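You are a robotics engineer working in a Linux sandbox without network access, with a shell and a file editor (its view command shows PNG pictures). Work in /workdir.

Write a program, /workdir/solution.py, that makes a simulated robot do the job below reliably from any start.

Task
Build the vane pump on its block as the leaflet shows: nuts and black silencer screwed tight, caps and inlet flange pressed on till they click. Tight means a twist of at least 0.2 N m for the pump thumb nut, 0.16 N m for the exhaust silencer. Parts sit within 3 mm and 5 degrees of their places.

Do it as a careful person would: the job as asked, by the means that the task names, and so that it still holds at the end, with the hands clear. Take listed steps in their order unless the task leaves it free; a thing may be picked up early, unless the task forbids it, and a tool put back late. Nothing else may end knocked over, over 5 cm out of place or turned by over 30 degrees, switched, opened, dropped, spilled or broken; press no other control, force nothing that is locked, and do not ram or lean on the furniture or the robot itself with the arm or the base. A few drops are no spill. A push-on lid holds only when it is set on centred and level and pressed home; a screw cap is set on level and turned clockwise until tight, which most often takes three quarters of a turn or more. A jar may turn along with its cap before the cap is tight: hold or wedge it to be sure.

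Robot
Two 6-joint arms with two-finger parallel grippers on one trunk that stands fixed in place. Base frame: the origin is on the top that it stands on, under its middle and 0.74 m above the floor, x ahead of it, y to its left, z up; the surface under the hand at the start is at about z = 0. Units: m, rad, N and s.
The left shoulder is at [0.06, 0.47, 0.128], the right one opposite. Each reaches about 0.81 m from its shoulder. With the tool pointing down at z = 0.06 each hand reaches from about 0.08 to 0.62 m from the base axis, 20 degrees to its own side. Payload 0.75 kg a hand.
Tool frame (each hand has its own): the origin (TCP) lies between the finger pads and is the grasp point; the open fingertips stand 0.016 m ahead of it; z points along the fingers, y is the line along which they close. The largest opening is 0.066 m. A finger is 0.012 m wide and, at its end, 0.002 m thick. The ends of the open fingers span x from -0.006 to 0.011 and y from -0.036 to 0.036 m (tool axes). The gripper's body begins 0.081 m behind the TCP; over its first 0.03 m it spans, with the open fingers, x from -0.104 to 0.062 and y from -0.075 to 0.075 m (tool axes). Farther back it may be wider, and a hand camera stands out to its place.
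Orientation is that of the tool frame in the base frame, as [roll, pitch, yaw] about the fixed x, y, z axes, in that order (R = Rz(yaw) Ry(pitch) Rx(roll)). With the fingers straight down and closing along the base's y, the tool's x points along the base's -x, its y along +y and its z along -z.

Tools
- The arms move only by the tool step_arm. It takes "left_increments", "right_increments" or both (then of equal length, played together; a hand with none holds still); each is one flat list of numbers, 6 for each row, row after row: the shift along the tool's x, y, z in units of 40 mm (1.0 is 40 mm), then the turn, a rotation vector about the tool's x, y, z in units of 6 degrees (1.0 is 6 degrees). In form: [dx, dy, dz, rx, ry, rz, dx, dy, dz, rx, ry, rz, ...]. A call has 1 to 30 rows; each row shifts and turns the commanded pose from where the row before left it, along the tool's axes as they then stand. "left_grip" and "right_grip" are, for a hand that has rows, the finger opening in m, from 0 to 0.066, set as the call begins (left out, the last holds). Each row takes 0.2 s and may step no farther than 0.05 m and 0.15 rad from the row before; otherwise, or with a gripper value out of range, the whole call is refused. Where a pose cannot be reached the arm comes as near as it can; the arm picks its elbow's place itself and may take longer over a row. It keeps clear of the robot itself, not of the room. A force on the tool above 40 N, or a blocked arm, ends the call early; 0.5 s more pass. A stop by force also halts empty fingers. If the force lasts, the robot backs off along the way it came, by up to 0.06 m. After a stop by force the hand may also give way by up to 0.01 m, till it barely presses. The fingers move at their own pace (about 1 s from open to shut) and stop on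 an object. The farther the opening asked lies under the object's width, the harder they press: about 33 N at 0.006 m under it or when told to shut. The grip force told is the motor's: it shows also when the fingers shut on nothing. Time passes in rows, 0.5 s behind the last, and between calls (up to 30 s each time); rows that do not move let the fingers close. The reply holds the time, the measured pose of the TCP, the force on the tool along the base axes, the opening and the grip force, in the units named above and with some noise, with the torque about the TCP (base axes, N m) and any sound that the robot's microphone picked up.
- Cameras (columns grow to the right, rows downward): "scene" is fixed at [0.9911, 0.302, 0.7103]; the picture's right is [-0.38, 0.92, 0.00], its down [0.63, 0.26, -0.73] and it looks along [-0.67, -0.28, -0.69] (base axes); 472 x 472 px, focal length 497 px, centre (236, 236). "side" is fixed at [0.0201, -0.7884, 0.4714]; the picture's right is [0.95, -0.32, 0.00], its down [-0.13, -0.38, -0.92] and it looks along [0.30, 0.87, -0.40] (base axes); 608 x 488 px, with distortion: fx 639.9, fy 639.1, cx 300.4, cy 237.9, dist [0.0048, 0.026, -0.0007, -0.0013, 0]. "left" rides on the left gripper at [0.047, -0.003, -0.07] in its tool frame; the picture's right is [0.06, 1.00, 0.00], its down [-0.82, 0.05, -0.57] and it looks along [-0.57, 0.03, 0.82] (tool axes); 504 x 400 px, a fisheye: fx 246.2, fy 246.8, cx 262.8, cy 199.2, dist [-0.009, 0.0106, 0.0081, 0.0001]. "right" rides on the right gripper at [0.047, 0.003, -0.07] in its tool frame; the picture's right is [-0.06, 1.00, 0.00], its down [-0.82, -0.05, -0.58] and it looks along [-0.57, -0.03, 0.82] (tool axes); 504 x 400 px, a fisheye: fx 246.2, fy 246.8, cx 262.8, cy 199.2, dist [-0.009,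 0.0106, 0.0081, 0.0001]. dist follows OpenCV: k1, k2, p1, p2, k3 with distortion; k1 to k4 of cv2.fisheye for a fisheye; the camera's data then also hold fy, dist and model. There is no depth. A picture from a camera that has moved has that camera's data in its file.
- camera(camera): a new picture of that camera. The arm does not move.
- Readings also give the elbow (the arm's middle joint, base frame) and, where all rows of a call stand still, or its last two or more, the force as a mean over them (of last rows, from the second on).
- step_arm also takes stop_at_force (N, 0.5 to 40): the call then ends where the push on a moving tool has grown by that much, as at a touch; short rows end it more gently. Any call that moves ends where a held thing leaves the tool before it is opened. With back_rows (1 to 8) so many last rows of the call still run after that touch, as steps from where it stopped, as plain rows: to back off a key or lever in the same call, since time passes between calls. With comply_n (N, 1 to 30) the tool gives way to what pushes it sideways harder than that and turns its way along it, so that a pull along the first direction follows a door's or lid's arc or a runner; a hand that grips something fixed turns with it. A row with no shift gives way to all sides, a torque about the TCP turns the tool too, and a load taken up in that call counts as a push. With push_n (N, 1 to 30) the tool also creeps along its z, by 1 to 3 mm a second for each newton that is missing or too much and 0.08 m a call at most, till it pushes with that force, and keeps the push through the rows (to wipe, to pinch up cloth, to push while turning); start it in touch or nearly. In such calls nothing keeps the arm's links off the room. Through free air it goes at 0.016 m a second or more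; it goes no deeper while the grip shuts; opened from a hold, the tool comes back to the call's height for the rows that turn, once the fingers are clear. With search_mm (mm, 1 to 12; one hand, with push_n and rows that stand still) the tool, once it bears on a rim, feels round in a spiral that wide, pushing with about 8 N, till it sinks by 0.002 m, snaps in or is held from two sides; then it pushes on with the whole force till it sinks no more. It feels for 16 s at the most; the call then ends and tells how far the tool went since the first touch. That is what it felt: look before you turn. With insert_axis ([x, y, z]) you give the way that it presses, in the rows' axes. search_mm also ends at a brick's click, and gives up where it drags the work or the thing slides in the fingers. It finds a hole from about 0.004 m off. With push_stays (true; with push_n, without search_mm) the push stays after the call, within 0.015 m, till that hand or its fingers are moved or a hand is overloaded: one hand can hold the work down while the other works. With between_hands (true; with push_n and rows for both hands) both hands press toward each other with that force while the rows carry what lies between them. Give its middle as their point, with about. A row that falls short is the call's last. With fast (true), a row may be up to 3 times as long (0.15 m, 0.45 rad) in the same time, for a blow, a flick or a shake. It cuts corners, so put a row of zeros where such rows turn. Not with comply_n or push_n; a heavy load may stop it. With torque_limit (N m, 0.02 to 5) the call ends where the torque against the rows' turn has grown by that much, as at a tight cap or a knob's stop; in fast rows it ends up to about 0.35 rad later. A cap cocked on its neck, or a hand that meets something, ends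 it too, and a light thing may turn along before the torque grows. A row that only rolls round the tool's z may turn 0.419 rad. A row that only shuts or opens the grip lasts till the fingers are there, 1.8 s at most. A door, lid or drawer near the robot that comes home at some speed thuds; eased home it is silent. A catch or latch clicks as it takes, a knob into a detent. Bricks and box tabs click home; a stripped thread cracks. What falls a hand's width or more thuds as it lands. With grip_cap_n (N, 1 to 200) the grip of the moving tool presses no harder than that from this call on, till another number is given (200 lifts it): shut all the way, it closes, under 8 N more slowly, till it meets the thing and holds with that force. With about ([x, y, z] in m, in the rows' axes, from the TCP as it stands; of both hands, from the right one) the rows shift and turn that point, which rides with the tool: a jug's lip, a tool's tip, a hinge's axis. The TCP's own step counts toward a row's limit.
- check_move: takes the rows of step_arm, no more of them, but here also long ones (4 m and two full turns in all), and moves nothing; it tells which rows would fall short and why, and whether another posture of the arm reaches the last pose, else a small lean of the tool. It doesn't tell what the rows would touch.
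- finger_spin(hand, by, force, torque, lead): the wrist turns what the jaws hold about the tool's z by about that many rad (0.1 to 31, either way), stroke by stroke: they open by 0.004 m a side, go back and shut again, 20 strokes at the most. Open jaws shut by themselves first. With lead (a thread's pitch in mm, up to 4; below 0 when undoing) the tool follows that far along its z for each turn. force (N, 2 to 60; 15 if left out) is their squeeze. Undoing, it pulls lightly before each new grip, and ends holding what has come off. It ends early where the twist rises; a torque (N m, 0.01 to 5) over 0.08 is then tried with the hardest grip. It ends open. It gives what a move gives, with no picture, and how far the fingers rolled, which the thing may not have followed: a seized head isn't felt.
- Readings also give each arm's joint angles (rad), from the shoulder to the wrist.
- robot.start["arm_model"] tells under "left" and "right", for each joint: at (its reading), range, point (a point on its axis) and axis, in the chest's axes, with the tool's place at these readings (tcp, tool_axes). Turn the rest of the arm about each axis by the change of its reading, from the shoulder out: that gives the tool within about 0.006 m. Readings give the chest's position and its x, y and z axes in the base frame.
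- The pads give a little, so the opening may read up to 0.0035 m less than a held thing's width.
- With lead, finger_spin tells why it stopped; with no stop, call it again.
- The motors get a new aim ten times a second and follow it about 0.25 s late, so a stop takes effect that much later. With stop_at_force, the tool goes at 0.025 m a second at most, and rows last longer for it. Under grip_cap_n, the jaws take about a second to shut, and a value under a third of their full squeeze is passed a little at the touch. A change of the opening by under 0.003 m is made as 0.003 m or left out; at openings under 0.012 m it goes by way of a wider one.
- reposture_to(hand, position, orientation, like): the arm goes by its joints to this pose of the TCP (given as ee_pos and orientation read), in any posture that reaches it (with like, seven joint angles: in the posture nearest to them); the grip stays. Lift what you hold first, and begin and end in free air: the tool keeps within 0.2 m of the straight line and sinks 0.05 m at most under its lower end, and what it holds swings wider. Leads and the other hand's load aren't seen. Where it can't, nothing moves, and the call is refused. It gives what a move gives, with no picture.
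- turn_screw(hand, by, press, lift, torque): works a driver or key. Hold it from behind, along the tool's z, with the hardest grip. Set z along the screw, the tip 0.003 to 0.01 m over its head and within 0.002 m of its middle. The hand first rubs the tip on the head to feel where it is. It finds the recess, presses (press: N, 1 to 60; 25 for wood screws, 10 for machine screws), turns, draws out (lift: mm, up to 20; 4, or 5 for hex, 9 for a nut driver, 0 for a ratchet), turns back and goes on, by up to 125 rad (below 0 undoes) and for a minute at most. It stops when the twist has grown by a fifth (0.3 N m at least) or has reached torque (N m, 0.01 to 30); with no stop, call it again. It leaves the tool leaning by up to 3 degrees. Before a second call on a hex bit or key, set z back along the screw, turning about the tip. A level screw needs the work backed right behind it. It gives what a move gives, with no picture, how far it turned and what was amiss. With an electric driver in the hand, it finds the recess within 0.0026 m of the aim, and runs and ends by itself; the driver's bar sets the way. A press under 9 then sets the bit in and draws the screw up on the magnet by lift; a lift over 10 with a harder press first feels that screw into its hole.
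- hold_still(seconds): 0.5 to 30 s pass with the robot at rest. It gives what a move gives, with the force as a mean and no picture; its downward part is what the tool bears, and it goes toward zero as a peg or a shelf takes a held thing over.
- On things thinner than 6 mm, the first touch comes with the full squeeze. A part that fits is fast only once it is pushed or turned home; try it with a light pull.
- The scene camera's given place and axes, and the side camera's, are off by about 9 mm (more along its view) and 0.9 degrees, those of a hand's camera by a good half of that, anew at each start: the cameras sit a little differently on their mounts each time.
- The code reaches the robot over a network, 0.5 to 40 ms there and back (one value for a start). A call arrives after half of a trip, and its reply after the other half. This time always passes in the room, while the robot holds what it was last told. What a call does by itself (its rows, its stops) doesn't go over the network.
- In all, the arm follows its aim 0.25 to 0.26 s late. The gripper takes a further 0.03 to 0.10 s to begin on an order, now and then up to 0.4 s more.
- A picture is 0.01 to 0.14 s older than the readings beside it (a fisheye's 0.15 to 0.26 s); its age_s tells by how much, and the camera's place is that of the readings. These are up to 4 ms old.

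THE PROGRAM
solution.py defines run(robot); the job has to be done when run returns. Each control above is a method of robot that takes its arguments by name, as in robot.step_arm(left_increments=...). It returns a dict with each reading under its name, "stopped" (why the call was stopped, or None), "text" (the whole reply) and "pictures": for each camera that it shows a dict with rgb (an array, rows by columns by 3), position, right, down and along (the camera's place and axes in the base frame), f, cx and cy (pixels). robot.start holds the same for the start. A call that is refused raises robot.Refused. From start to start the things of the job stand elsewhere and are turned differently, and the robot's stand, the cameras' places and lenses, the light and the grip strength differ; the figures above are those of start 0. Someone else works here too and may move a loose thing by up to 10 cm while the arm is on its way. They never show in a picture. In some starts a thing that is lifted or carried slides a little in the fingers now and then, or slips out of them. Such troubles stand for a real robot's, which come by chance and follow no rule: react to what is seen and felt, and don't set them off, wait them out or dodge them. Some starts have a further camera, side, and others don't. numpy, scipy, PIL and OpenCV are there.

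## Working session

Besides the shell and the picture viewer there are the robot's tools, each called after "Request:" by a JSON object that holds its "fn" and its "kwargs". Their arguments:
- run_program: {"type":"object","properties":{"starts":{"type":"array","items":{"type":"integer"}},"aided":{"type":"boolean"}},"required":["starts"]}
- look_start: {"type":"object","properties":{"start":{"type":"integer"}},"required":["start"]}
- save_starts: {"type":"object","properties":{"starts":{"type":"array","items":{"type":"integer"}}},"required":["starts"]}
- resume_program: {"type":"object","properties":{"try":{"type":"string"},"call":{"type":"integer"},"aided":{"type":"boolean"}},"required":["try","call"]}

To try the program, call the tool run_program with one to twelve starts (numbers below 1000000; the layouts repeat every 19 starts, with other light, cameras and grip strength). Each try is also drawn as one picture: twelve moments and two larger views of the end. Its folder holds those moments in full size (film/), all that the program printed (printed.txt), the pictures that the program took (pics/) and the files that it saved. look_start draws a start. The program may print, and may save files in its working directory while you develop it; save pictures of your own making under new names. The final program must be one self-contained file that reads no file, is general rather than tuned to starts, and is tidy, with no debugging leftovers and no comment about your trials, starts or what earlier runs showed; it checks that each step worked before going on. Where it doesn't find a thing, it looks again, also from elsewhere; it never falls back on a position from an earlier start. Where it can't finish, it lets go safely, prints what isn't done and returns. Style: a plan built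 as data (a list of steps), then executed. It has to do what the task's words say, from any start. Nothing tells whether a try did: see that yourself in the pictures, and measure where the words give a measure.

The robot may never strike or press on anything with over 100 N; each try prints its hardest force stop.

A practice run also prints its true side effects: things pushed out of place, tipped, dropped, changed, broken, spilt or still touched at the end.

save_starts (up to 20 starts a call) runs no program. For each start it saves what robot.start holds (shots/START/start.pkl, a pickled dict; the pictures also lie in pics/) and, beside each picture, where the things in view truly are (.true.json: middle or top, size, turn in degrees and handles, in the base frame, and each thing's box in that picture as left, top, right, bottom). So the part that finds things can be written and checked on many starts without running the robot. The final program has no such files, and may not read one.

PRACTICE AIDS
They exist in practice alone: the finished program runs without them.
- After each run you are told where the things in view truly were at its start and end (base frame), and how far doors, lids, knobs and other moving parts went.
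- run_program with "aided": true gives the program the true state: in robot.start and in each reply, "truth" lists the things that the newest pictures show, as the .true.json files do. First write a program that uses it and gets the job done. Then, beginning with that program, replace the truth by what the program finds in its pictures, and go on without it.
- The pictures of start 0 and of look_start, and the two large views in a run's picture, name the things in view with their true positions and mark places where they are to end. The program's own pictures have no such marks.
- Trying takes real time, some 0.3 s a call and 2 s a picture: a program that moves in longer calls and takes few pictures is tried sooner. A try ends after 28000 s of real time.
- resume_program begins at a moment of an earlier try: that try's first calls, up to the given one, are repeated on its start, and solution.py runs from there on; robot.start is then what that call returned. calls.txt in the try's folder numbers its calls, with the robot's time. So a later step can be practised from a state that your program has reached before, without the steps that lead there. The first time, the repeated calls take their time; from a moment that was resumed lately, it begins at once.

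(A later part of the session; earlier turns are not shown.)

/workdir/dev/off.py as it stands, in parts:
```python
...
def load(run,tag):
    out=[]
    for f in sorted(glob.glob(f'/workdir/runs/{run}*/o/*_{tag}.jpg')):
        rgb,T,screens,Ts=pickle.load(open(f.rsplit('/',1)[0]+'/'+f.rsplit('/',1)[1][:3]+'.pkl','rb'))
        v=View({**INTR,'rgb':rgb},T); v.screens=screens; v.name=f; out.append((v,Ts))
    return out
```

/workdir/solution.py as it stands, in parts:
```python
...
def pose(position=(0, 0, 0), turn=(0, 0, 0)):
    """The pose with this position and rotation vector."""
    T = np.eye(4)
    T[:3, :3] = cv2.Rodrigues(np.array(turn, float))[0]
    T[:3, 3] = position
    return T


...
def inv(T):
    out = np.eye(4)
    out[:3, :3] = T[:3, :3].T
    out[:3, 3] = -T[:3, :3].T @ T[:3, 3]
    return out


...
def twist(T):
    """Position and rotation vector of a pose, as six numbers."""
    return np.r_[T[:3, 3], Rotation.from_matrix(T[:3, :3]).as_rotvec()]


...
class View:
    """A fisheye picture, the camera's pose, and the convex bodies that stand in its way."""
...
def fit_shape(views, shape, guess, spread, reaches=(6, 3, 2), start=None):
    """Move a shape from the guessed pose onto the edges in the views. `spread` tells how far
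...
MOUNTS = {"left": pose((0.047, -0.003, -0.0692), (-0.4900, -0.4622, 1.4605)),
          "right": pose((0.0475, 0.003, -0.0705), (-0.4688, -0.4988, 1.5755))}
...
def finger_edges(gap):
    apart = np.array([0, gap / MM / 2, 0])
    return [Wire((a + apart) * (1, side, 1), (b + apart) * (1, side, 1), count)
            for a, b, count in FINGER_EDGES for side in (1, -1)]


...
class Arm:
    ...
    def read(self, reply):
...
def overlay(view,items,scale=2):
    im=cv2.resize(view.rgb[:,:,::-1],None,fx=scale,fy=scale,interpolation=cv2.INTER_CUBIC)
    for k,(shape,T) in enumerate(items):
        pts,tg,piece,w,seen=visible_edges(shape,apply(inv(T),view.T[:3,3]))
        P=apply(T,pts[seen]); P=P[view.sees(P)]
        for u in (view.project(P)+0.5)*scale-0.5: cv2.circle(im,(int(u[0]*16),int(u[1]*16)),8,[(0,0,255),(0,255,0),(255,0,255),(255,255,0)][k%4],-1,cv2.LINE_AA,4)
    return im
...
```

```bash
cd /workdir; cat src/b_vision.py
```

```text
# ---------------------------------------------------------------- shapes

def rounded(hx, hy, radii=0.0, at=(0, 0), step=1.5):
    """Points and outward normals round a rectangle with rounded corners (all in mm)."""
    radii = np.broadcast_to(radii, 4)
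    signs = np.array([(1, 1), (-1, 1), (-1, -1), (1, -1)])
    centres = signs * ([hx, hy] - radii[:, None])
    rows = []
    for k in range(4):
        count = int(round(radii[k] * np.pi / 2 / min(step, 0.4 * radii[k] + 1e-9)))
        for a in (k + (np.arange(count) + 0.5) / max(count, 1)) * np.pi / 2:
            n = np.array([np.cos(a), np.sin(a)])
            rows.append(np.r_[centres[k] + radii[k] * n, n])
        n = np.array([np.cos((k + 1) * np.pi / 2), np.sin((k + 1) * np.pi / 2)])
        a, b = centres[k] + radii[k] * n, centres[(k + 1) % 4] + radii[(k + 1) % 4] * n
        count = int(round(norm(b - a) / step))
        rows += [np.r_[a + (b - a) * (i + 0.5) / count, n] for i in range(count)]
    return (np.array(rows) + [*at, 0, 0]) * [MM, MM, 1, 1]


def circle(radius, at=(0, 0), step=1.5):
    return rounded(radius, radius, radius, at, step)


def flatted(radius, half_x, at=(0, 0)):
    """A circle with two flats at x = +-half_x (mm)."""
    rows = circle(radius, step=0.8)
    flat = np.abs(rows[:, 0]) > half_x * MM
    side = np.sign(rows[flat, 0])
    rows[flat, 0], rows[flat, 2], rows[flat, 3] = side * half_x * MM, side, 0
    return rows + [at[0] * MM, at[1] * MM, 0, 0]


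class Prism:
    """A convex outline drawn up from z0 to z1 (mm). `edges` names those that show in a
    picture: t(op rim), b(ottom rim), s(ides' silhouette); h makes it a hole's mouth."""
    DIRECTIONS = np.array([(np.cos(a), np.sin(a)) for a in np.arange(24) * np.pi / 12])

    def __init__(self, outline, z0, z1, edges="tbs", weight=1.0):
        self.outline, self.z0, self.z1 = outline, z0 * MM, z1 * MM
        self.edges, self.weight = edges, weight
        self.support = (outline[:, :2] @ self.DIRECTIONS.T).max(0)
        self.solid = "h" not in edges and z1 > z0
        self.levels = np.linspace(self.z0, self.z1, max(int((z1 - z0) / 1.5), 1) + 2)[1:-1]

    def lines(self, eye):
        """Runs of edge points, each with its tangents, that face an eye at this place."""
        xy, n = self.outline[:, :2], self.outline[:, 2:]
        facing = ((eye[:2] - xy) * n).sum(1)
        tangents = np.c_[-n[:, 1], n[:, 0], np.zeros(len(n))]
        runs = []
        for name, z, open_to_eye in (("t", self.z1, eye[2] > self.z1), ("b", self.z0, eye[2] < self.z0)):
            if name in self.edges:
                seen = np.full(len(xy), open_to_eye) | ((facing > 0) & self.solid)
                runs.append((np.c_[xy, np.full(len(xy), z)], tangents, seen))
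        if "s" in self.edges:
            before = np.roll(facing, 1)
            for i in (np.argmax((before > 0) & (facing <= 0)), np.argmax((before < 0) & (facing > 0))):
                corner = self.corner(i, facing)
                count = len(self.levels)
                runs.append((np.c_[np.tile(corner, (count, 1)), self.levels], np.tile([0., 0, 1], (count, 1)),
                             np.full(count, facing.max() > 0)))
        return runs

    def corner(self, i, facing):
        """Where the outline turns away from the eye, between its points i - 1 and i."""
        a, b = self.outline[i - 1], self.outline[i]
        if a[2:] @ b[2:] < 0.7:
            return np.linalg.solve([a[2:], b[2:]], [a[:2] @ a[2:], b[:2] @ b[2:]])
        share = np.clip(facing[i - 1] / (facing[i - 1] - facing[i] + 1e-12), 0, 1)
        return a[:2] + (b[:2] - a[:2]) * share

    def placed(self, T):
        """This prism, standing upright on another, at T."""
        R = about_z(yaw_of(T))[:2, :2]
        outline = np.c_[self.outline[:, :2] @ R.T + T[:2, 3], self.outline[:, 2:] @ R.T]
        return Prism(outline, (self.z0 + T[2, 3]) / MM, (self.z1 + T[2, 3]) / MM, self.edges.replace("b", ""))

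    def planes(self):
        normals = np.r_[np.c_[self.DIRECTIONS, np.zeros(24)], [[0, 0, 1], [0, 0, -1]]]
        return normals, np.r_[self.support, self.z1, -self.z0]

    def skin(self):
        """Points on the rims, and on the sides of a slim prism."""
        count = int((self.z1 - self.z0) / 0.006) + 2 if np.ptp(self.outline[:, 1]) < 0.05 else 2
        rim = self.outline[::2, :2]
        return np.concatenate([np.c_[rim, np.full(len(rim), z)] for z in np.linspace(self.z0, self.z1, count)])


class Lump:
    """The convex body round some corners (mm), with no edges to look for."""
    solid = True

    def __init__(self, corners):
        self.hull = ConvexHull(np.asarray(corners) * MM)
        self.equations = np.unique(self.hull.equations.round(6), axis=0)

    def lines(self, eye):
        return []

    def planes(self):
        return self.equations[:, :3], -self.equations[:, 3]

    def skin(self):
        pairs = {tuple(sorted(face[[k - 1, k]])) for face in self.hull.simplices for k in range(3)}
        ends = [self.hull.points[list(pair)] for pair in pairs]
        return np.concatenate([np.linspace(a, b, int(norm(b - a) / 0.02) + 2) for a, b in ends])


class Wire:
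    """A straight edge from a to b (mm)."""
    solid = False

    def __init__(self, a, b, count=16, weight=1.0):
        self.weight = weight
        self.points = (np.array(a) + np.outer((np.arange(count) + 0.5) / count, np.subtract(b, a))) * MM
        self.tangents = np.tile(unit(np.subtract(b, a)), (count, 1))

    def lines(self, eye):
        return [(self.points, self.tangents, np.full(len(self.points), True))]


class Solid:
    """A shape's convex bodies and points on them, for telling how near two things come."""
    FAR = 0.02

    def __init__(self, shape):
        normals, offsets = zip(*(prism.planes() for prism in shape if prism.solid))
        self.normals, self.offsets = np.concatenate(normals), np.concatenate(offsets)
        self.first = np.cumsum([0] + [len(body) for body in offsets[:-1]])
        self.points = np.unique(np.concatenate([prism.skin() for prism in shape if prism.solid]), axis=0)
        self.low, self.high = self.points.min(0), self.points.max(0)
        self.middle = (self.low + self.high) / 2
        self.radius = norm(self.points - self.middle).max()

    def distance(self, points):
        near = points[((points > self.low - self.FAR) & (points < self.high + self.FAR)).all(1)]
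        if not len(near):
            return self.FAR
        return min(np.maximum.reduceat(near @ self.normals.T - self.offsets, self.first, 1).min(), self.FAR)

    def apart(self, other, T):
        """The gap to another solid that stands at T in this one's frame, up to FAR."""
        middle = apply(T, other.middle)
        if norm(middle - np.clip(middle, self.low, self.high)) > other.radius + self.FAR:
            return self.FAR
        return min(self.distance(apply(T, other.points)), other.distance(apply(inv(T), self.points)))


def lowest(solid, T):
    return apply(T, solid.points)[:, 2].min()


def hidden(planes, eye, points, margin):
    """Which points a convex body (normals, offsets), grown by the margin, hides from the eye."""
    normals, offsets = planes
    room = offsets + margin - normals @ eye
    pace = (points - eye) @ normals.T
    at = room / np.where(np.abs(pace) < 1e-12, 1e-12, pace)
    enter = np.where(pace < 0, at, 0).max(1)
    leave = np.where(pace >= 0, at, 1).min(1)
    return enter < np.minimum(leave, 1)


def moved(planes, T):
    normals = planes[0] @ T[:3, :3].T
    return normals, planes[1] + normals @ T[:3, 3]


def bodies(shape, T):
    """The convex bodies of a shape (a list of prisms) that stands at T."""
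    return [moved(prism.planes(), T) for prism in shape if prism.solid]


def visible_edges(shape, eye, run_length=4):
    """Edge points of a shape with tangents, the number of the short piece each belongs to,
    weights, and whether the shape itself leaves them in view."""
    columns, pieces = [], 0
    for index, prism in enumerate(shape):
        for points, tangents, seen in prism.lines(eye):
            piece = np.arange(len(points)) * max(len(points) // run_length, 1) // len(points)
            columns.append((points, tangents, pieces + piece, np.full(len(points), prism.weight), seen,
                            np.full(len(points), index)))
            pieces += piece[-1] + 1
    points, tangents, piece, weight, seen, owner = (np.concatenate(c) for c in zip(*columns))
    for index, prism in enumerate(shape):
        if prism.solid:
            others = np.flatnonzero(seen & (owner != index))
            seen[others] = ~hidden(prism.planes(), eye, points[others], -0.25 * MM)
    return points, tangents, piece, weight, seen


# ---------------------------------------------------------------- pictures

class View:
    """A fisheye picture, the camera's pose, and the convex bodies that stand in its way."""

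    def __init__(self, picture, T):
        self.rgb, self.T = picture["rgb"], T
        self.focal = np.array([picture["f"], picture["fy"]], float)
        self.centre = np.array([picture["cx"], picture["cy"]], float)
        self.dist = np.array(picture["dist"], float)
        self.image = cv2.GaussianBlur(self.rgb.astype(np.float32), (0, 0), 0.6)
        self.screens, self.chart = [], None

    def bend(self, angle):
        a2, k = angle * angle, self.dist
        return 1 + a2 * (k[0] + a2 * (k[1] + a2 * (k[2] + a2 * k[3])))

    def project(self, points):
        local = (points - self.T[:3, 3]) @ self.T[:3, :3]
        radius = np.hypot(local[..., 0], local[..., 1]) + 1e-12
        angle = np.arctan2(radius, local[..., 2])
        return local[..., :2] * (angle * self.bend(angle) / radius)[..., None] * self.focal + self.centre

    def rays(self, pixels):
        flat = (np.asarray(pixels, float) - self.centre) / self.focal
        radius = norm(flat) + 1e-12
        angle = radius
        for _ in range(6):
            angle = radius / self.bend(angle)
        local = np.concatenate([flat * (np.sin(angle) / radius)[..., None], np.cos(angle)[..., None]], -1)
        return local @ self.T[:3, :3].T

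    def on_level(self, pixels, z):
        """Where the rays through these pixels meet the level z."""
        rays = self.rays(pixels)
        return self.T[:3, 3] + rays * ((z - self.T[2, 3]) / np.minimum(rays[..., 2], -1e-6))[..., None]

    def inside(self, pixels, border=5):
        rows, columns = self.rgb.shape[:2]
        return ((pixels > border).all(-1) & (pixels < [columns - border, rows - border]).all(-1)
                & (norm(pixels - self.centre) < 1.03 * self.focal[0]))

    def sees(self, points, margin=1.5 * MM):
        seen = self.inside(self.project(points))
        for screen in self.screens:
            seen[seen] = ~hidden(screen, self.T[:3, 3], points[seen], margin)
        return seen

    def sample(self, pixels, image=None):
        pixels = pixels.astype(np.float32)
        return cv2.remap(self.image if image is None else image, pixels[..., 0], pixels[..., 1],
                         cv2.INTER_CUBIC, borderMode=cv2.BORDER_REPLICATE)


class Edges:
    """How strong an edge the picture has across each visible piece of a shape's edges,
    at offsets of up to `reach` pixels from where the pose T puts them."""
    STEP = 0.5
    FAINT = 0.02

    def __init__(self, view, shape, T, reach):
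        points, tangents, piece, weight, seen = visible_edges(shape, apply(inv(T), view.T[:3, 3]))
        self.share = 0.0
        self.offsets = np.arange(-reach, reach + 0.01, self.STEP)
        facing = seen.sum()
        seen[seen] = view.sees(apply(T, points[seen]))
        seen &= np.bincount(piece, seen)[piece] >= np.minimum(np.bincount(piece)[piece], 3)
        self.index = np.flatnonzero(seen)
        self.count = 0
        if not seen.any():
            return
        self.share = seen.sum() / facing
        points, tangents = points[seen], tangents[seen]
        _, first, size = np.unique(piece[seen], return_index=True, return_counts=True)
        self.count, self.first, self.size = len(first), first, size
        self.pixels = view.project(apply(T, points))
        along = view.project(apply(T, points + 0.5 * MM * tangents)) - self.pixels
        self.normals = unit(np.c_[along[:, 1], -along[:, 0]])
        length = np.add.reduceat(norm(along) * 3, first)
        self.weight = weight[seen][first] * np.minimum(length / 6, 1)
        steps = np.r_[self.offsets[0] - self.STEP, self.offsets, self.offsets[-1] + self.STEP]
        profile = self.mean(view.sample(self.pixels[:, None] + self.normals[:, None] * steps[:, None]))
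        self.slope = (profile[:, 2:] - profile[:, :-2]) / (2 * self.STEP) / (profile.mean((1, 2), keepdims=True) + 30)
        grey = self.slope.mean(-1)
        self.strength = np.sqrt(grey ** 2 + 2 * ((self.slope - grey[..., None]) ** 2).mean(-1))
        nudges = np.eye(6) * 1e-5
        rates = [((view.project(apply(T, points + d[:3] + np.cross(d[3:], points))) - self.pixels)
                  * self.normals).sum(1) / 1e-5 for d in nudges]
        self.rates = self.mean(np.array(rates).T)

    def mean(self, values):
        return np.add.reduceat(values, self.first) / self.size.reshape(-1, *[1] * (values.ndim - 1))

    def peaks(self, keep=3):
        """Offsets and credit (0 to 1) of the strongest edges across each piece."""
        s = self.strength
        left, mid, right = s[:, :-2], s[:, 1:-1], s[:, 2:]
        height = np.where((mid >= left) & (mid > right), mid, 0)
        place = self.offsets[1:-1] + self.STEP * 0.5 * (right - left) / np.maximum(2 * mid - left - right, 1e-9)
        best = np.argsort(-height, 1)[:, :keep]
        height, place = np.take_along_axis(height, best, 1), np.take_along_axis(place, best, 1)
        credit = height ** 2 / (height ** 2 + self.FAINT ** 2) * np.sqrt(height / (height[:, :1] + 1e-9))
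        return np.where(height > 0, place, 0), credit


class Fit:
    """A fitted pose, the share of the visible edges that the picture bears out (score),
    their weight in all (support), the share of edges in view, and the pose's covariance."""

    def __init__(self, T, score=0.0, support=0.0, share=0.0, covariance=None):
        self.T, self.score, self.support, self.share, self.covariance = T, score, support, share, covariance


def fit_shape(views, shape, guess, spread, reaches=(6, 3, 2), start=None):
    """Move a shape from the guessed pose onto the edges in the views. `spread` tells how far
    off the guess may be: six standard deviations along and about the shape's axes, or a covariance."""
    spread = np.asarray(spread, float)
    prior = np.diag(spread ** -2.0) if spread.ndim == 1 else np.linalg.inv(spread)
    T = guess if start is None else start
    for reach in reaches:
        found = [e for e in (Edges(view, shape, T, reach + 1) for view in views) if e.count]
        if not found:
            return Fit(T)
        rates = np.concatenate([e.rates for e in found])
        weight = np.concatenate([e.weight for e in found])
        place, credit = (np.concatenate(c) for c in zip(*(e.peaks() for e in found)))
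        away, move = twist(inv(guess) @ T), np.zeros(6)
        for width in np.geomspace(0.6 * reach, max(0.2 * reach, 0.5), 8):
            match = credit * np.exp(-0.5 * ((place - (rates @ move)[:, None]) / width) ** 2)
            belief = weight[:, None] * match * credit / (match.sum(1, keepdims=True) + 0.1) / (0.4 + width) ** 2
            information = (rates.T * belief.sum(1)) @ rates + prior
            move = np.linalg.solve(information, rates.T @ (belief * place).sum(1) - prior @ away)
        T = T @ pose(move[:3], move[3:])
    agree = (credit * np.exp(-0.5 * ((place - (rates @ move)[:, None]) / 0.6) ** 2)).max(1)
    return Fit(T, (weight * agree).sum() / weight.sum(), (weight * agree).sum(),
               max(e.share for e in found), np.linalg.inv(information))
```

```bash
cd /workdir; cat > dev/m1.py <<'EOF'
import sys,glob,os,types,pickle,json,cv2
import numpy as np
src=open('/workdir/solution.py').read()
m=types.ModuleType('solution'); sys.modules['solution']=m; exec(src,m.__dict__)
def pics(run,side,n=10):
    out=[]
    for f in sorted(glob.glob(f'/workdir/runs/{run}/pics/*_{side}.png'),key=lambda f:int(os.path.basename(f).split('_')[0]))[1:n+1]:
        j=json.load(open(f[:-4]+'.json')); j['rgb']=cv2.imread(f)[:,:,::-1].copy(); out.append(j)
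    return out
if __name__=='__main__':
    run,side=sys.argv[1:3]
    P=pics(run,side); print({k:v for k,v in P[0].items() if k!='rgb'})
    shape=m.finger_edges(0.066); spread=[0.005]*3+[0.006]*3
    starts=[np.eye(4)]+[m.pose(s*0.006*a) for a in np.eye(3) for s in (1,-1)]
    for sel in (P[::4],P):
        views=[m.View(p,m.MOUNTS[side]) for p in sel]
        fits=[m.fit_shape(views,shape,np.eye(4),spread,(20,12,6,3,2),s) for s in starts]
        for f in fits: print(round(f.score,2),round(f.support,1),(m.twist(m.inv(m.MOUNTS[side])@m.inv(f.T)@m.MOUNTS[side])*m.SC).round(1))
        print()
        f=max(fits,key=lambda f:f.support)
        if sel is not P: ims=[m.overlay(v,[(shape,f.T)],2)[300:800,100:950] for v in views]
    ims+=[m.overlay(views[0],[(shape,f.T)],2)[300:800,100:950]]
    cv2.imwrite('/workdir/v/a.png',np.vstack([np.hstack(ims[:2]),np.hstack(ims[2:4])]))
EOF
python3 dev/m1.py 072_start415 right
```

```text
{'position': [0.2518, -0.4162, 0.3513], 'right': [0.0576, 0.9984, -0.0002], 'down': [0.8165, -0.047, 0.5755], 'along': [0.5746, -0.0333, -0.8178], 'f': 246.2, 'cx': 262.8, 'cy': 199.2, 'fy': 246.8, 'dist': [-0.009, 0.0106, 0.0081, 0.0001], 'model': 'fisheye', 'age_s': 0.196}
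0.32 49.2 [-4.9 -3.1  3.7 -0.1  0.   0.1]
0.66 102.7 [-0.4  9.5  4.   0.1  0.6 -0.7]
0.35 50.8 [ -2.2 -11.1  19.    0.    0.2  -0.1]
0.32 49.2 [ -9.   10.4 -20.1  -0.2  -0.    0.2]
0.18 27.8 [  4.8 -11.3  12.9  -0.2  -0.   -0.1]
0.3 47.4 [ -8.6   9.4 -19.9  -0.2  -0.3   0.6]
0.34 51.4 [-1.9 -8.3 15.7 -0.2  0.   0.2]

0.32 163.9 [-3.3  1.6 -7.2 -2.1 -0.9  2.5]
0.65 337.5 [-1.3 10.1  2.4  0.1  0.9 -0.7]
0.37 157.4 [  0.3 -12.8  23.8  -0.   -0.4   0.4]
0.34 176.4 [ -5.2   5.7 -15.   -1.   -1.2   1.8]
0.17 89.1 [ 6.3 -9.5  6.5  0.1  0.  -0. ]
0.3 156.2 [-3.   1.6 -7.1 -2.  -1.1  2.5]
0.37 161.1 [ -0.6 -12.7  23.5  -0.1   0.1   0.1]
```

View /workdir/v/a.png

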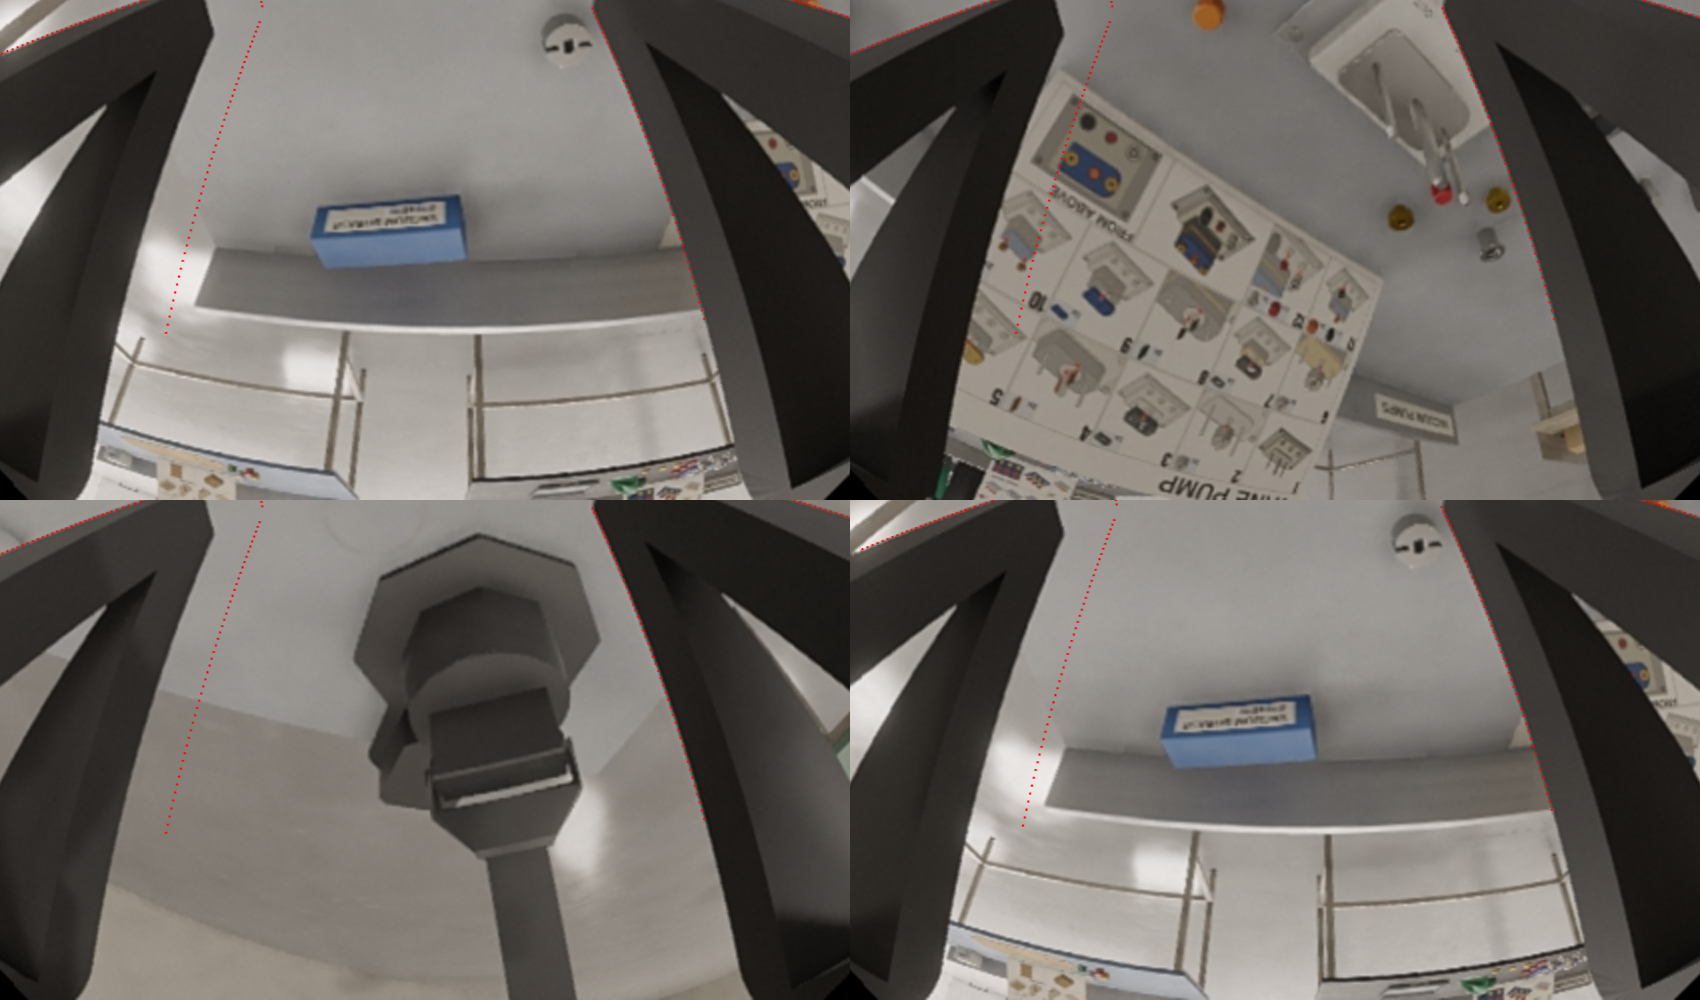

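```bash
cd /workdir; cat src/d_arm.py; cat dev/m1.py
```

```text
# ---------------------------------------------------------------- the arms

SHOULDER = np.array([0.06, 0.47, 0.128])
UPPER_ARM, ELBOW_OFFSET, FOREARM, HAND = 0.3, 0.05955, 0.3, 0.1998
LOWEST = np.array([-2.2, -1.7, 0.45, -2.0, 0.25, -3.0])
HIGHEST = np.array([2.9, 1.15, 2.95, 2.0, 2.15, 3.0])
ROW = np.r_[[0.04] * 3, [6 * DEG] * 3]


class Trouble(Exception):
    """Something went wrong that a new attempt may mend."""


class Moved(Trouble):
    """A part isn't where it was when the grasp was planned."""


class Chain:
    """The six joints of one arm, as drawn."""

    def __init__(self, side):
        self.sign = -1 if side == "left" else 1
        self.shoulder = SHOULDER * [1, -self.sign, 1]

    def links(self, q):
        """The tool's pose, and a point on each joint's axis with that axis."""
        s = self.sign
        waist = about_z(s * q[0])
        upper = waist @ about_y(q[1])
        fore = upper @ about_y(q[2])
        rolled = fore @ about_z(s * q[3])
        T = np.eye(4)
        T[:3, :3] = rolled @ about_y(q[4]) @ about_z(s * q[5])
        elbow = self.shoulder + upper @ [ELBOW_OFFSET, 0, UPPER_ARM]
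        wrist = elbow + fore[:, 2] * FOREARM
        T[:3, 3] = wrist + T[:3, 2] * HAND
        points = np.array([self.shoulder, self.shoulder, elbow, wrist, wrist, wrist])
        return T, points, np.array([(0, 0, s), waist[:, 1], waist[:, 1], s * fore[:, 2], rolled[:, 1], s * T[:3, 2]])

    def tool(self, q):
        return self.links(q)[0]

    def screws(self, q):
        """The twist of each joint about the base's origin, as columns."""
        _, points, axes = self.links(q)
        return np.c_[np.cross(points, axes), axes].T

    def joints(self, T):
        """The joint angles for a pose of the tool (stretched out if it lies too far)."""
        wrist = T[:3, 3] - T[:3, 2] * HAND - self.shoulder
        azimuth, radius = np.arctan2(wrist[1], wrist[0]), np.hypot(wrist[0], wrist[1])
        upper, slant = np.hypot(ELBOW_OFFSET, UPPER_ARM), np.arctan2(ELBOW_OFFSET, UPPER_ARM)
        bend = np.arccos(np.clip((wrist @ wrist - upper ** 2 - FOREARM ** 2) / (2 * upper * FOREARM), -1, 1))
        lean = np.arctan2(radius, wrist[2]) - np.arctan2(FOREARM * np.sin(bend), upper + FOREARM * np.cos(bend))
        M = (about_z(azimuth) @ about_y(lean + bend)).T @ T[:3, :3]
        return np.array([self.sign * azimuth, lean - slant, bend + slant, self.sign * np.arctan2(M[1, 2], M[0, 2]),
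                         np.arccos(np.clip(M[2, 2], -1, 1)), self.sign * np.arctan2(M[2, 1], -M[2, 0])])

    @staticmethod
    def levers(q):
        """How far the wrist stands out from the shoulder and from the elbow."""
        fore = FOREARM * np.sin(q[1] + q[2])
        return np.array([UPPER_ARM * np.sin(q[1]) + ELBOW_OFFSET * np.cos(q[1]) + fore, fore])


class Arm:
    """One arm. Joint angles are those that the motors read; poses are true ones, by way of
    `errors`: six joint offsets, two link flexes, the base's twist and the fingers' twist."""
    ERROR_SPREAD = np.r_[[0.015] * 3, [0.05] * 3, [0.015] * 2, [0.002] * 3, [0.004] * 3, [0.0003] * 3, [0.003] * 3]
    PLAY = np.array([0.0007, 0.0008, 0.001, 0.0015, 0.0015, 0.002])
    FLEX = np.array([0.0015, 0.002, 0.002, 0.007, 0.005, 0.012])

    def __init__(self, robot, side):
        self.robot, self.side, self.chain = robot, side, Chain(side)
        self.errors = np.zeros(20)
        self.mount = MOUNTS[side]
        self.held, self.stopped, self.sounds = None, None, ""
        self.read(robot.start)
        self.aim, self.drive, self.sag = self.q, np.zeros(6), np.zeros(6)

    def listen(self, reply):
        self.sounds += str(reply.get("heard", ""))
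        return reply

    def read(self, reply):
        T = np.eye(4)
        T[:3, :3] = Rotation.from_euler("xyz", reply[self.side + "_orientation"]).as_matrix()
        T[:3, 3] = reply[self.side + "_ee_pos"]
        self.q = self.chain.joints(T)
        self.gap, self.squeeze = reply[self.side + "_finger_gap"], reply[self.side + "_finger_force"]
        self.torque = T[:3, 2] @ reply[self.side + "_torque"]
        self.posture = list(reply[self.side + "_joint angles"])
        self.force = np.array(reply[self.side + "_ft_force"]) #DEV
        return self.listen(reply)

    # Between readings and true poses

    def offsets(self, q):
        return self.errors[:6] + np.r_[0, self.errors[6:8] * self.chain.levers(q), 0, 0, 0]

    def frames(self):
        return pose(self.errors[8:11], self.errors[11:14]), pose(self.errors[14:17], self.errors[17:20])

    def tool(self, q=None):
        q = self.q if q is None else q
        base, tips = self.frames()
        return base @ self.chain.tool(q + self.offsets(q)) @ tips

    def joints(self, T):
        base, tips = self.frames()
        true = self.chain.joints(inv(base) @ T @ inv(tips))
        return true - self.offsets(true - self.offsets(true))

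    def reaches(self, T):
        q = self.joints(T)
        return (q > LOWEST).all() and (q < HIGHEST).all()

    def error_rates(self, q):
        """How each of the errors moves the hand, as twists about the base's origin."""
        screws = self.chain.screws(q + self.offsets(q))
        return np.c_[screws, screws[:, 1:3] * self.chain.levers(q), np.eye(6), adjoint(self.tool(q))]

    # Moving against the joints' friction

    def friction(self, q):
        return np.array([3.0, 6 + 32 * self.chain.levers(q)[0], 9.5, 3.5, 4.5, 3.5]) * 0.001

    def command(self, q, drive):
        """The aim that holds the joints at q, each one about to slip the way of its drive (-1 to 1)."""
        weight = np.array([0, 63 * self.chain.levers(q)[0] - 6, 7, -1, 0.5, 0]) * 0.001
        return q - weight - self.sag + drive * self.friction(q)

    def rows(self, aims, stride, turn):
        rows, q, T = [], self.aim, self.chain.tool(self.aim)
        for aim in aims:
            step = twist(inv(T) @ self.chain.tool(aim))
            count = int(max(norm(step[:3]) / stride, norm(step[3:]) / turn, np.abs(aim - q).max() / turn)) + 1
            for share in np.arange(1, count + 1) / count:
                between = q + (aim - q) * share
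                T, before = self.chain.tool(between), T
                rows.append((twist(inv(before) @ T) / ROW, between))
            q = aim
        return rows

    def send(self, aims, grip=None, stride=0.042, turn=0.13, **options):
        """Step through these aims. Tells whether the arm went all the way."""
        rows = self.rows(aims, stride, turn)
        if turn > 0.14:
            options["fast"] = True
        if grip is not None:
            options[self.side + "_grip"] = float(np.clip(grip, 0, FULL_GAP))
        for first in range(0, len(rows), 30):
            batch = rows[first:first + 30]
            options[self.side + "_increments"] = [float(x) for row, _ in batch for x in row]
            reply = self.read(self.robot.step_arm(**options))
            self.stopped = reply["stopped"] or ("out of reach" if "out of reach" in reply["text"] else None)
            if self.stopped:
                trace('STOP',self.stopped[:90],self.force,self.q) #DEV
                self.aim = self.q
                self.restart()
                return False
            self.aim = batch[-1][1]
        return True

    def allows(self, path):
        """Whether the robot would follow these joint angles without meeting its own body."""
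        end = self.tool(path[-1])
        leeway = [self.joints(shift(x, y, -0.01) @ end) for x in (-0.006, 0.006) for y in (-0.006, 0.006)]
        aims = [self.command(q, 0) for q in path[::-len(path) // 24][::-1] + leeway]
        poses = [self.chain.tool(q) for q in (self.aim, *aims)]
        rows = [twist(inv(a) @ b) / ROW for a, b in zip(poses, poses[1:])]
        return "body" not in self.robot.check_move(**{self.side + "_increments": np.ravel(rows).tolist()})["text"]

    def follow(self, path, relax=True, **options):
        """Move along these joint angles, taking up the friction before each joint turns back."""
        aims, q, drive = [], self.q, self.drive
        for goal in path:
            turned = np.clip(drive + (goal - q) / 0.002, -1, 1)
            if np.abs(turned - drive).max() > 0.5:
                aims.append(self.command(q, turned))
            aims.append(self.command(goal, turned))
            q, drive = goal, turned
        if relax:
            aims += [aims[-1]] * 3 + [self.command(q, 0)]
        start = self.q
        if not self.send(aims, **options):
            return False
        self.drive = np.zeros(6) if relax else drive
        self.sag += 0.3 * relax * np.clip(self.q - q, -0.01, 0.01) * (np.abs(q - start) > 0.01)
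        return True

    def line(self, T, step=0.012):
        """Joint angles along the straight way from the tool's pose to T."""
        start = self.tool()
        way = twist(inv(start) @ T)
        count = int(max(norm(way[:3]) / step, norm(way[3:]) / 0.1)) + 1
        shares = np.arange(1, count + 1) / count
        return [self.joints(start @ pose(way[:3] * share, way[3:] * share)) for share in shares]

    def grip(self, gap, **options):
        """Set the fingers' opening (0 to squeeze), and wait for them."""
        for _ in range(3):
            self.send([self.aim] * 2, grip=gap, **options)
            if abs(self.gap - gap) < 0.003 if gap else self.squeeze > 10:
                break

    def relax(self):
        """Stop pushing on whatever the tool touches."""
        self.drive = np.zeros(6)
        self.send([self.command(self.q, 0)])

    def restart(self):
        """Give the arm a known aim that holds it where it is: the robot's own drifts, and is set anew at a stop."""
        aim = self.command(self.q, 0) + self.sag
        T = self.chain.tool(aim)
        with suppress(self.robot.Refused):
            reply = self.robot.reposture_to(hand=self.side, position=T[:3, 3].tolist(), like=self.posture,
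                                            orientation=Rotation.from_matrix(T[:3, :3]).as_euler("xyz").tolist())
            self.read(reply)
            self.aim, self.drive, self.sag = self.q if reply["stopped"] else aim, np.zeros(6), np.zeros(6)

    def part(self):
        """The pose of the part in the hand; `held` has it in the tool's frame."""
        return self.tool() @ self.held.T

    def grips(self):
        width = self.held.grip.width
        return max(width - 0.006, 0.0012) < self.gap < width + 0.003 and "left the tool" not in str(self.stopped)

    def check_grip(self):
        if self.held and not self.grips():
            raise Trouble(f"the {self.held.kind.name} isn't between the fingers")

    def clicked(self):
        """Whether a catch was heard to take, and not to come free since."""
        return max(self.sounds.rfind("snap"), self.sounds.rfind("click")) > self.sounds.rfind("pop")

    def picture(self):
        return self.listen(self.robot.camera(camera=self.side))["pictures"][self.side]

    def view(self, picture, q=None):
        tool = self.tool(q)
        view = View(picture, tool @ self.mount)
        view.screens = bodies(fingers(round(self.gap / MM)), tool)
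        return view

    def find_mount(self, pictures):
        """Where the camera sits on the hand, from the fingers' edges in pictures with this opening."""
        views, shape = [View(p, MOUNTS[self.side]) for p in pictures], finger_edges(self.gap)
        spread = [0.005] * 3 + [0.006] * 3
        starts = [np.eye(4)] + [pose(sign * 0.006 * axis) for axis in np.eye(3) for sign in (1, -1)]
        fit = max((fit_shape(views, shape, np.eye(4), spread, (20, 12, 6, 3, 2), start) for start in starts),
                  key=lambda fit: fit.support)
        self.mount = inv(fit.T) @ MOUNTS[self.side]


class Calibration:
    """The block's place and the arms' errors, solved from pictures of the block."""

    def __init__(self, arms, block):
        self.arms, self.block = arms, block
        self.covariance = None

    def solve(self, sightings, rounds=4):
        prior = np.r_[Arm.ERROR_SPREAD, Arm.ERROR_SPREAD, 0.1, 0.1, 0.5] ** -2.0
        floor = np.diag(np.r_[[0.2 * MM] * 3, [0.08 * DEG] * 3] ** 2)
        for _ in range(rounds):
            information = np.diag(prior)
            pull = -prior * np.r_[self.arms[0].errors, self.arms[1].errors, 0, 0, 0]
            to_block = adjoint(inv(self.block))
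            for arm, q, view, fit in sightings:
                miss = twist(inv(self.block) @ arm.tool(q) @ arm.mount @ inv(view.T) @ fit.T)
                own = to_block @ arm.error_rates(q)
                weight = np.linalg.inv(2 * fit.covariance + floor + (own[:, :6] * Arm.PLAY ** 2) @ own[:, :6].T)
                weight /= 1 + miss @ weight @ miss / 12
                rates = np.zeros((6, 43))
                rates[:, 20 * self.arms.index(arm):][:, :20] = own
                rates[[0, 1, 5], [40, 41, 42]] = -1
                information += rates.T @ weight @ rates
                pull -= rates.T @ weight @ miss
            self.covariance = np.linalg.inv(information)
            step = self.covariance @ pull
            for index, arm in enumerate(self.arms):
                arm.errors = arm.errors + step[20 * index:][:20]
            self.block = self.block @ shift(*step[40:42]) @ turn_z(step[42])

    def doubt(self, arm, q):
        """The covariance of the block's pose as this arm's camera should see it from these joint angles."""
        own = adjoint(inv(self.block)) @ arm.error_rates(q)
        rates = np.zeros((6, 43))
        rates[:, 20 * self.arms.index(arm):][:, :20] = own
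        rates[[0, 1, 5], [40, 41, 42]] = -1
        return (2 * rates @ self.covariance @ rates.T + (own[:, :6] * Arm.FLEX ** 2) @ own[:, :6].T
                + np.diag(np.r_[[0.5 * MM] * 3, [0.1 * DEG] * 3] ** 2))
import sys,glob,os,types,pickle,json,cv2
import numpy as np
src=open('/workdir/solution.py').read()
m=types.ModuleType('solution'); sys.modules['solution']=m; exec(src,m.__dict__)
def pics(run,side,n=10):
    out=[]
    for f in sorted(glob.glob(f'/workdir/runs/{run}/pics/*_{side}.png'),key=lambda f:int(os.path.basename(f).split('_')[0]))[1:n+1]:
        j=json.load(open(f[:-4]+'.json')); j['rgb']=cv2.imread(f)[:,:,::-1].copy(); out.append(j)
    return out
if __name__=='__main__':
    run,side=sys.argv[1:3]
    P=pics(run,side); print({k:v for k,v in P[0].items() if k!='rgb'})
    shape=m.finger_edges(0.066); spread=[0.005]*3+[0.006]*3
    starts=[np.eye(4)]+[m.pose(s*0.006*a) for a in np.eye(3) for s in (1,-1)]
    for sel in (P[::4],P):
        views=[m.View(p,m.MOUNTS[side]) for p in sel]
        fits=[m.fit_shape(views,shape,np.eye(4),spread,(20,12,6,3,2),s) for s in starts]
        for f in fits: print(round(f.score,2),round(f.support,1),(m.twist(m.inv(m.MOUNTS[side])@m.inv(f.T)@m.MOUNTS[side])*m.SC).round(1))
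        print()
        f=max(fits,key=lambda f:f.support)
        if sel is not P: ims=[m.overlay(v,[(shape,f.T)],2)[300:800,100:950] for v in views]
    ims+=[m.overlay(views[0],[(shape,f.T)],2)[300:800,100:950]]
    cv2.imwrite('/workdir/v/a.png',np.vstack([np.hstack(ims[:2]),np.hstack(ims[2:4])]))
```

```bash
cd /workdir; grep -n "def fit_shape" -A75 src/*.py | cut -d- -f3- | head -120; grep -n "find_mount" src/*.py; grep -n "def finger_edges" -A25 src/*.py | cut -d- -f3-; python3 dev/m1.py 072_start415 right
```

```text
src/b_vision.py:306:def fit_shape(views, shape, guess, spread, reaches=(6, 3, 2), start=None):
    """Move a shape from the guessed pose onto the edges in the views. `spread` tells how far
    off the guess may be: six standard deviations along and about the shape's axes, or a covariance."""
    spread = np.asarray(spread, float)
    prior = np.diag(spread ** -2.0) if spread.ndim == 1 else np.linalg.inv(spread)
    T = guess if start is None else start
    for reach in reaches:
        found = [e for e in (Edges(view, shape, T, reach + 1) for view in views) if e.count]
        if not found:
            return Fit(T)
        rates = np.concatenate([e.rates for e in found])
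        weight = np.concatenate([e.weight for e in found])
        place, credit = (np.concatenate(c) for c in zip(*(e.peaks() for e in found)))
        away, move = twist(inv(guess) @ T), np.zeros(6)
        for width in np.geomspace(0.6 * reach, max(0.2 * reach, 0.5), 8):
            match = credit * np.exp(-0.5 * ((place - (rates @ move)[:, None]) / width) ** 2)
            belief = weight[:, None] * match * credit / (match.sum(1, keepdims=True) + 0.1) / (0.4 + width) ** 2
            information = (rates.T * belief.sum(1)) @ rates + prior
            move = np.linalg.solve(information, rates.T @ (belief * place).sum(1) - prior @ away)
        T = T @ pose(move[:3], move[3:])
    agree = (credit * np.exp(-0.5 * ((place - (rates @ move)[:, None]) / 0.6) ** 2)).max(1)
    return Fit(T, (weight * agree).sum() / weight.sum(), (weight * agree).sum(),
               max(e.share for e in found), np.linalg.inv(information))


src/d_arm.py:249:    def find_mount(self, pictures):
src/h_work.py:148:                arm.find_mount([picture for owner, _, picture in shots if owner is arm][::4])
src/c_parts.py:166:def finger_edges(gap):
    apart = np.array([0, gap / MM / 2, 0])
    return [Wire((a + apart) * (1, side, 1), (b + apart) * (1, side, 1), count)
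            for a, b, count in FINGER_EDGES for side in (1, -1)]


@lru_cache(None)
def fingers(gap_mm):
    return [Lump((corners + (0, gap_mm / 2, 0)) * (1, side, 1)) for corners in FINGER_CORNERS for side in (1, -1)]


@lru_cache(None)
def hand(gap_mm):
    return Solid(fingers(gap_mm) + BODY)
{'position': [0.2518, -0.4162, 0.3513], 'right': [0.0576, 0.9984, -0.0002], 'down': [0.8165, -0.047, 0.5755], 'along': [0.5746, -0.0333, -0.8178], 'f': 246.2, 'cx': 262.8, 'cy': 199.2, 'fy': 246.8, 'dist': [-0.009, 0.0106, 0.0081, 0.0001], 'model': 'fisheye', 'age_s': 0.196}
0.32 49.2 [-4.9 -3.1  3.7 -0.1  0.   0.1]
0.66 102.7 [-0.4  9.5  4.   0.1  0.6 -0.7]
0.35 50.8 [ -2.2 -11.1  19.    0.    0.2  -0.1]
0.32 49.2 [ -9.   10.4 -20.1  -0.2  -0.    0.2]
0.18 27.8 [  4.8 -11.3  12.9  -0.2  -0.   -0.1]
0.3 47.4 [ -8.6   9.4 -19.9  -0.2  -0.3   0.6]
0.34 51.4 [-1.9 -8.3 15.7 -0.2  0.   0.2]

0.32 163.9 [-3.3  1.6 -7.2 -2.1 -0.9  2.5]
0.65 337.5 [-1.3 10.1  2.4  0.1  0.9 -0.7]
0.37 157.4 [  0.3 -12.8  23.8  -0.   -0.4   0.4]
0.34 176.4 [ -5.2   5.7 -15.   -1.   -1.2   1.8]
0.17 89.1 [ 6.3 -9.5  6.5  0.1  0.  -0. ]
0.3 156.2 [-3.   1.6 -7.1 -2.  -1.1  2.5]
0.37 161.1 [ -0.6 -12.7  23.5  -0.1   0.1   0.1]
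```

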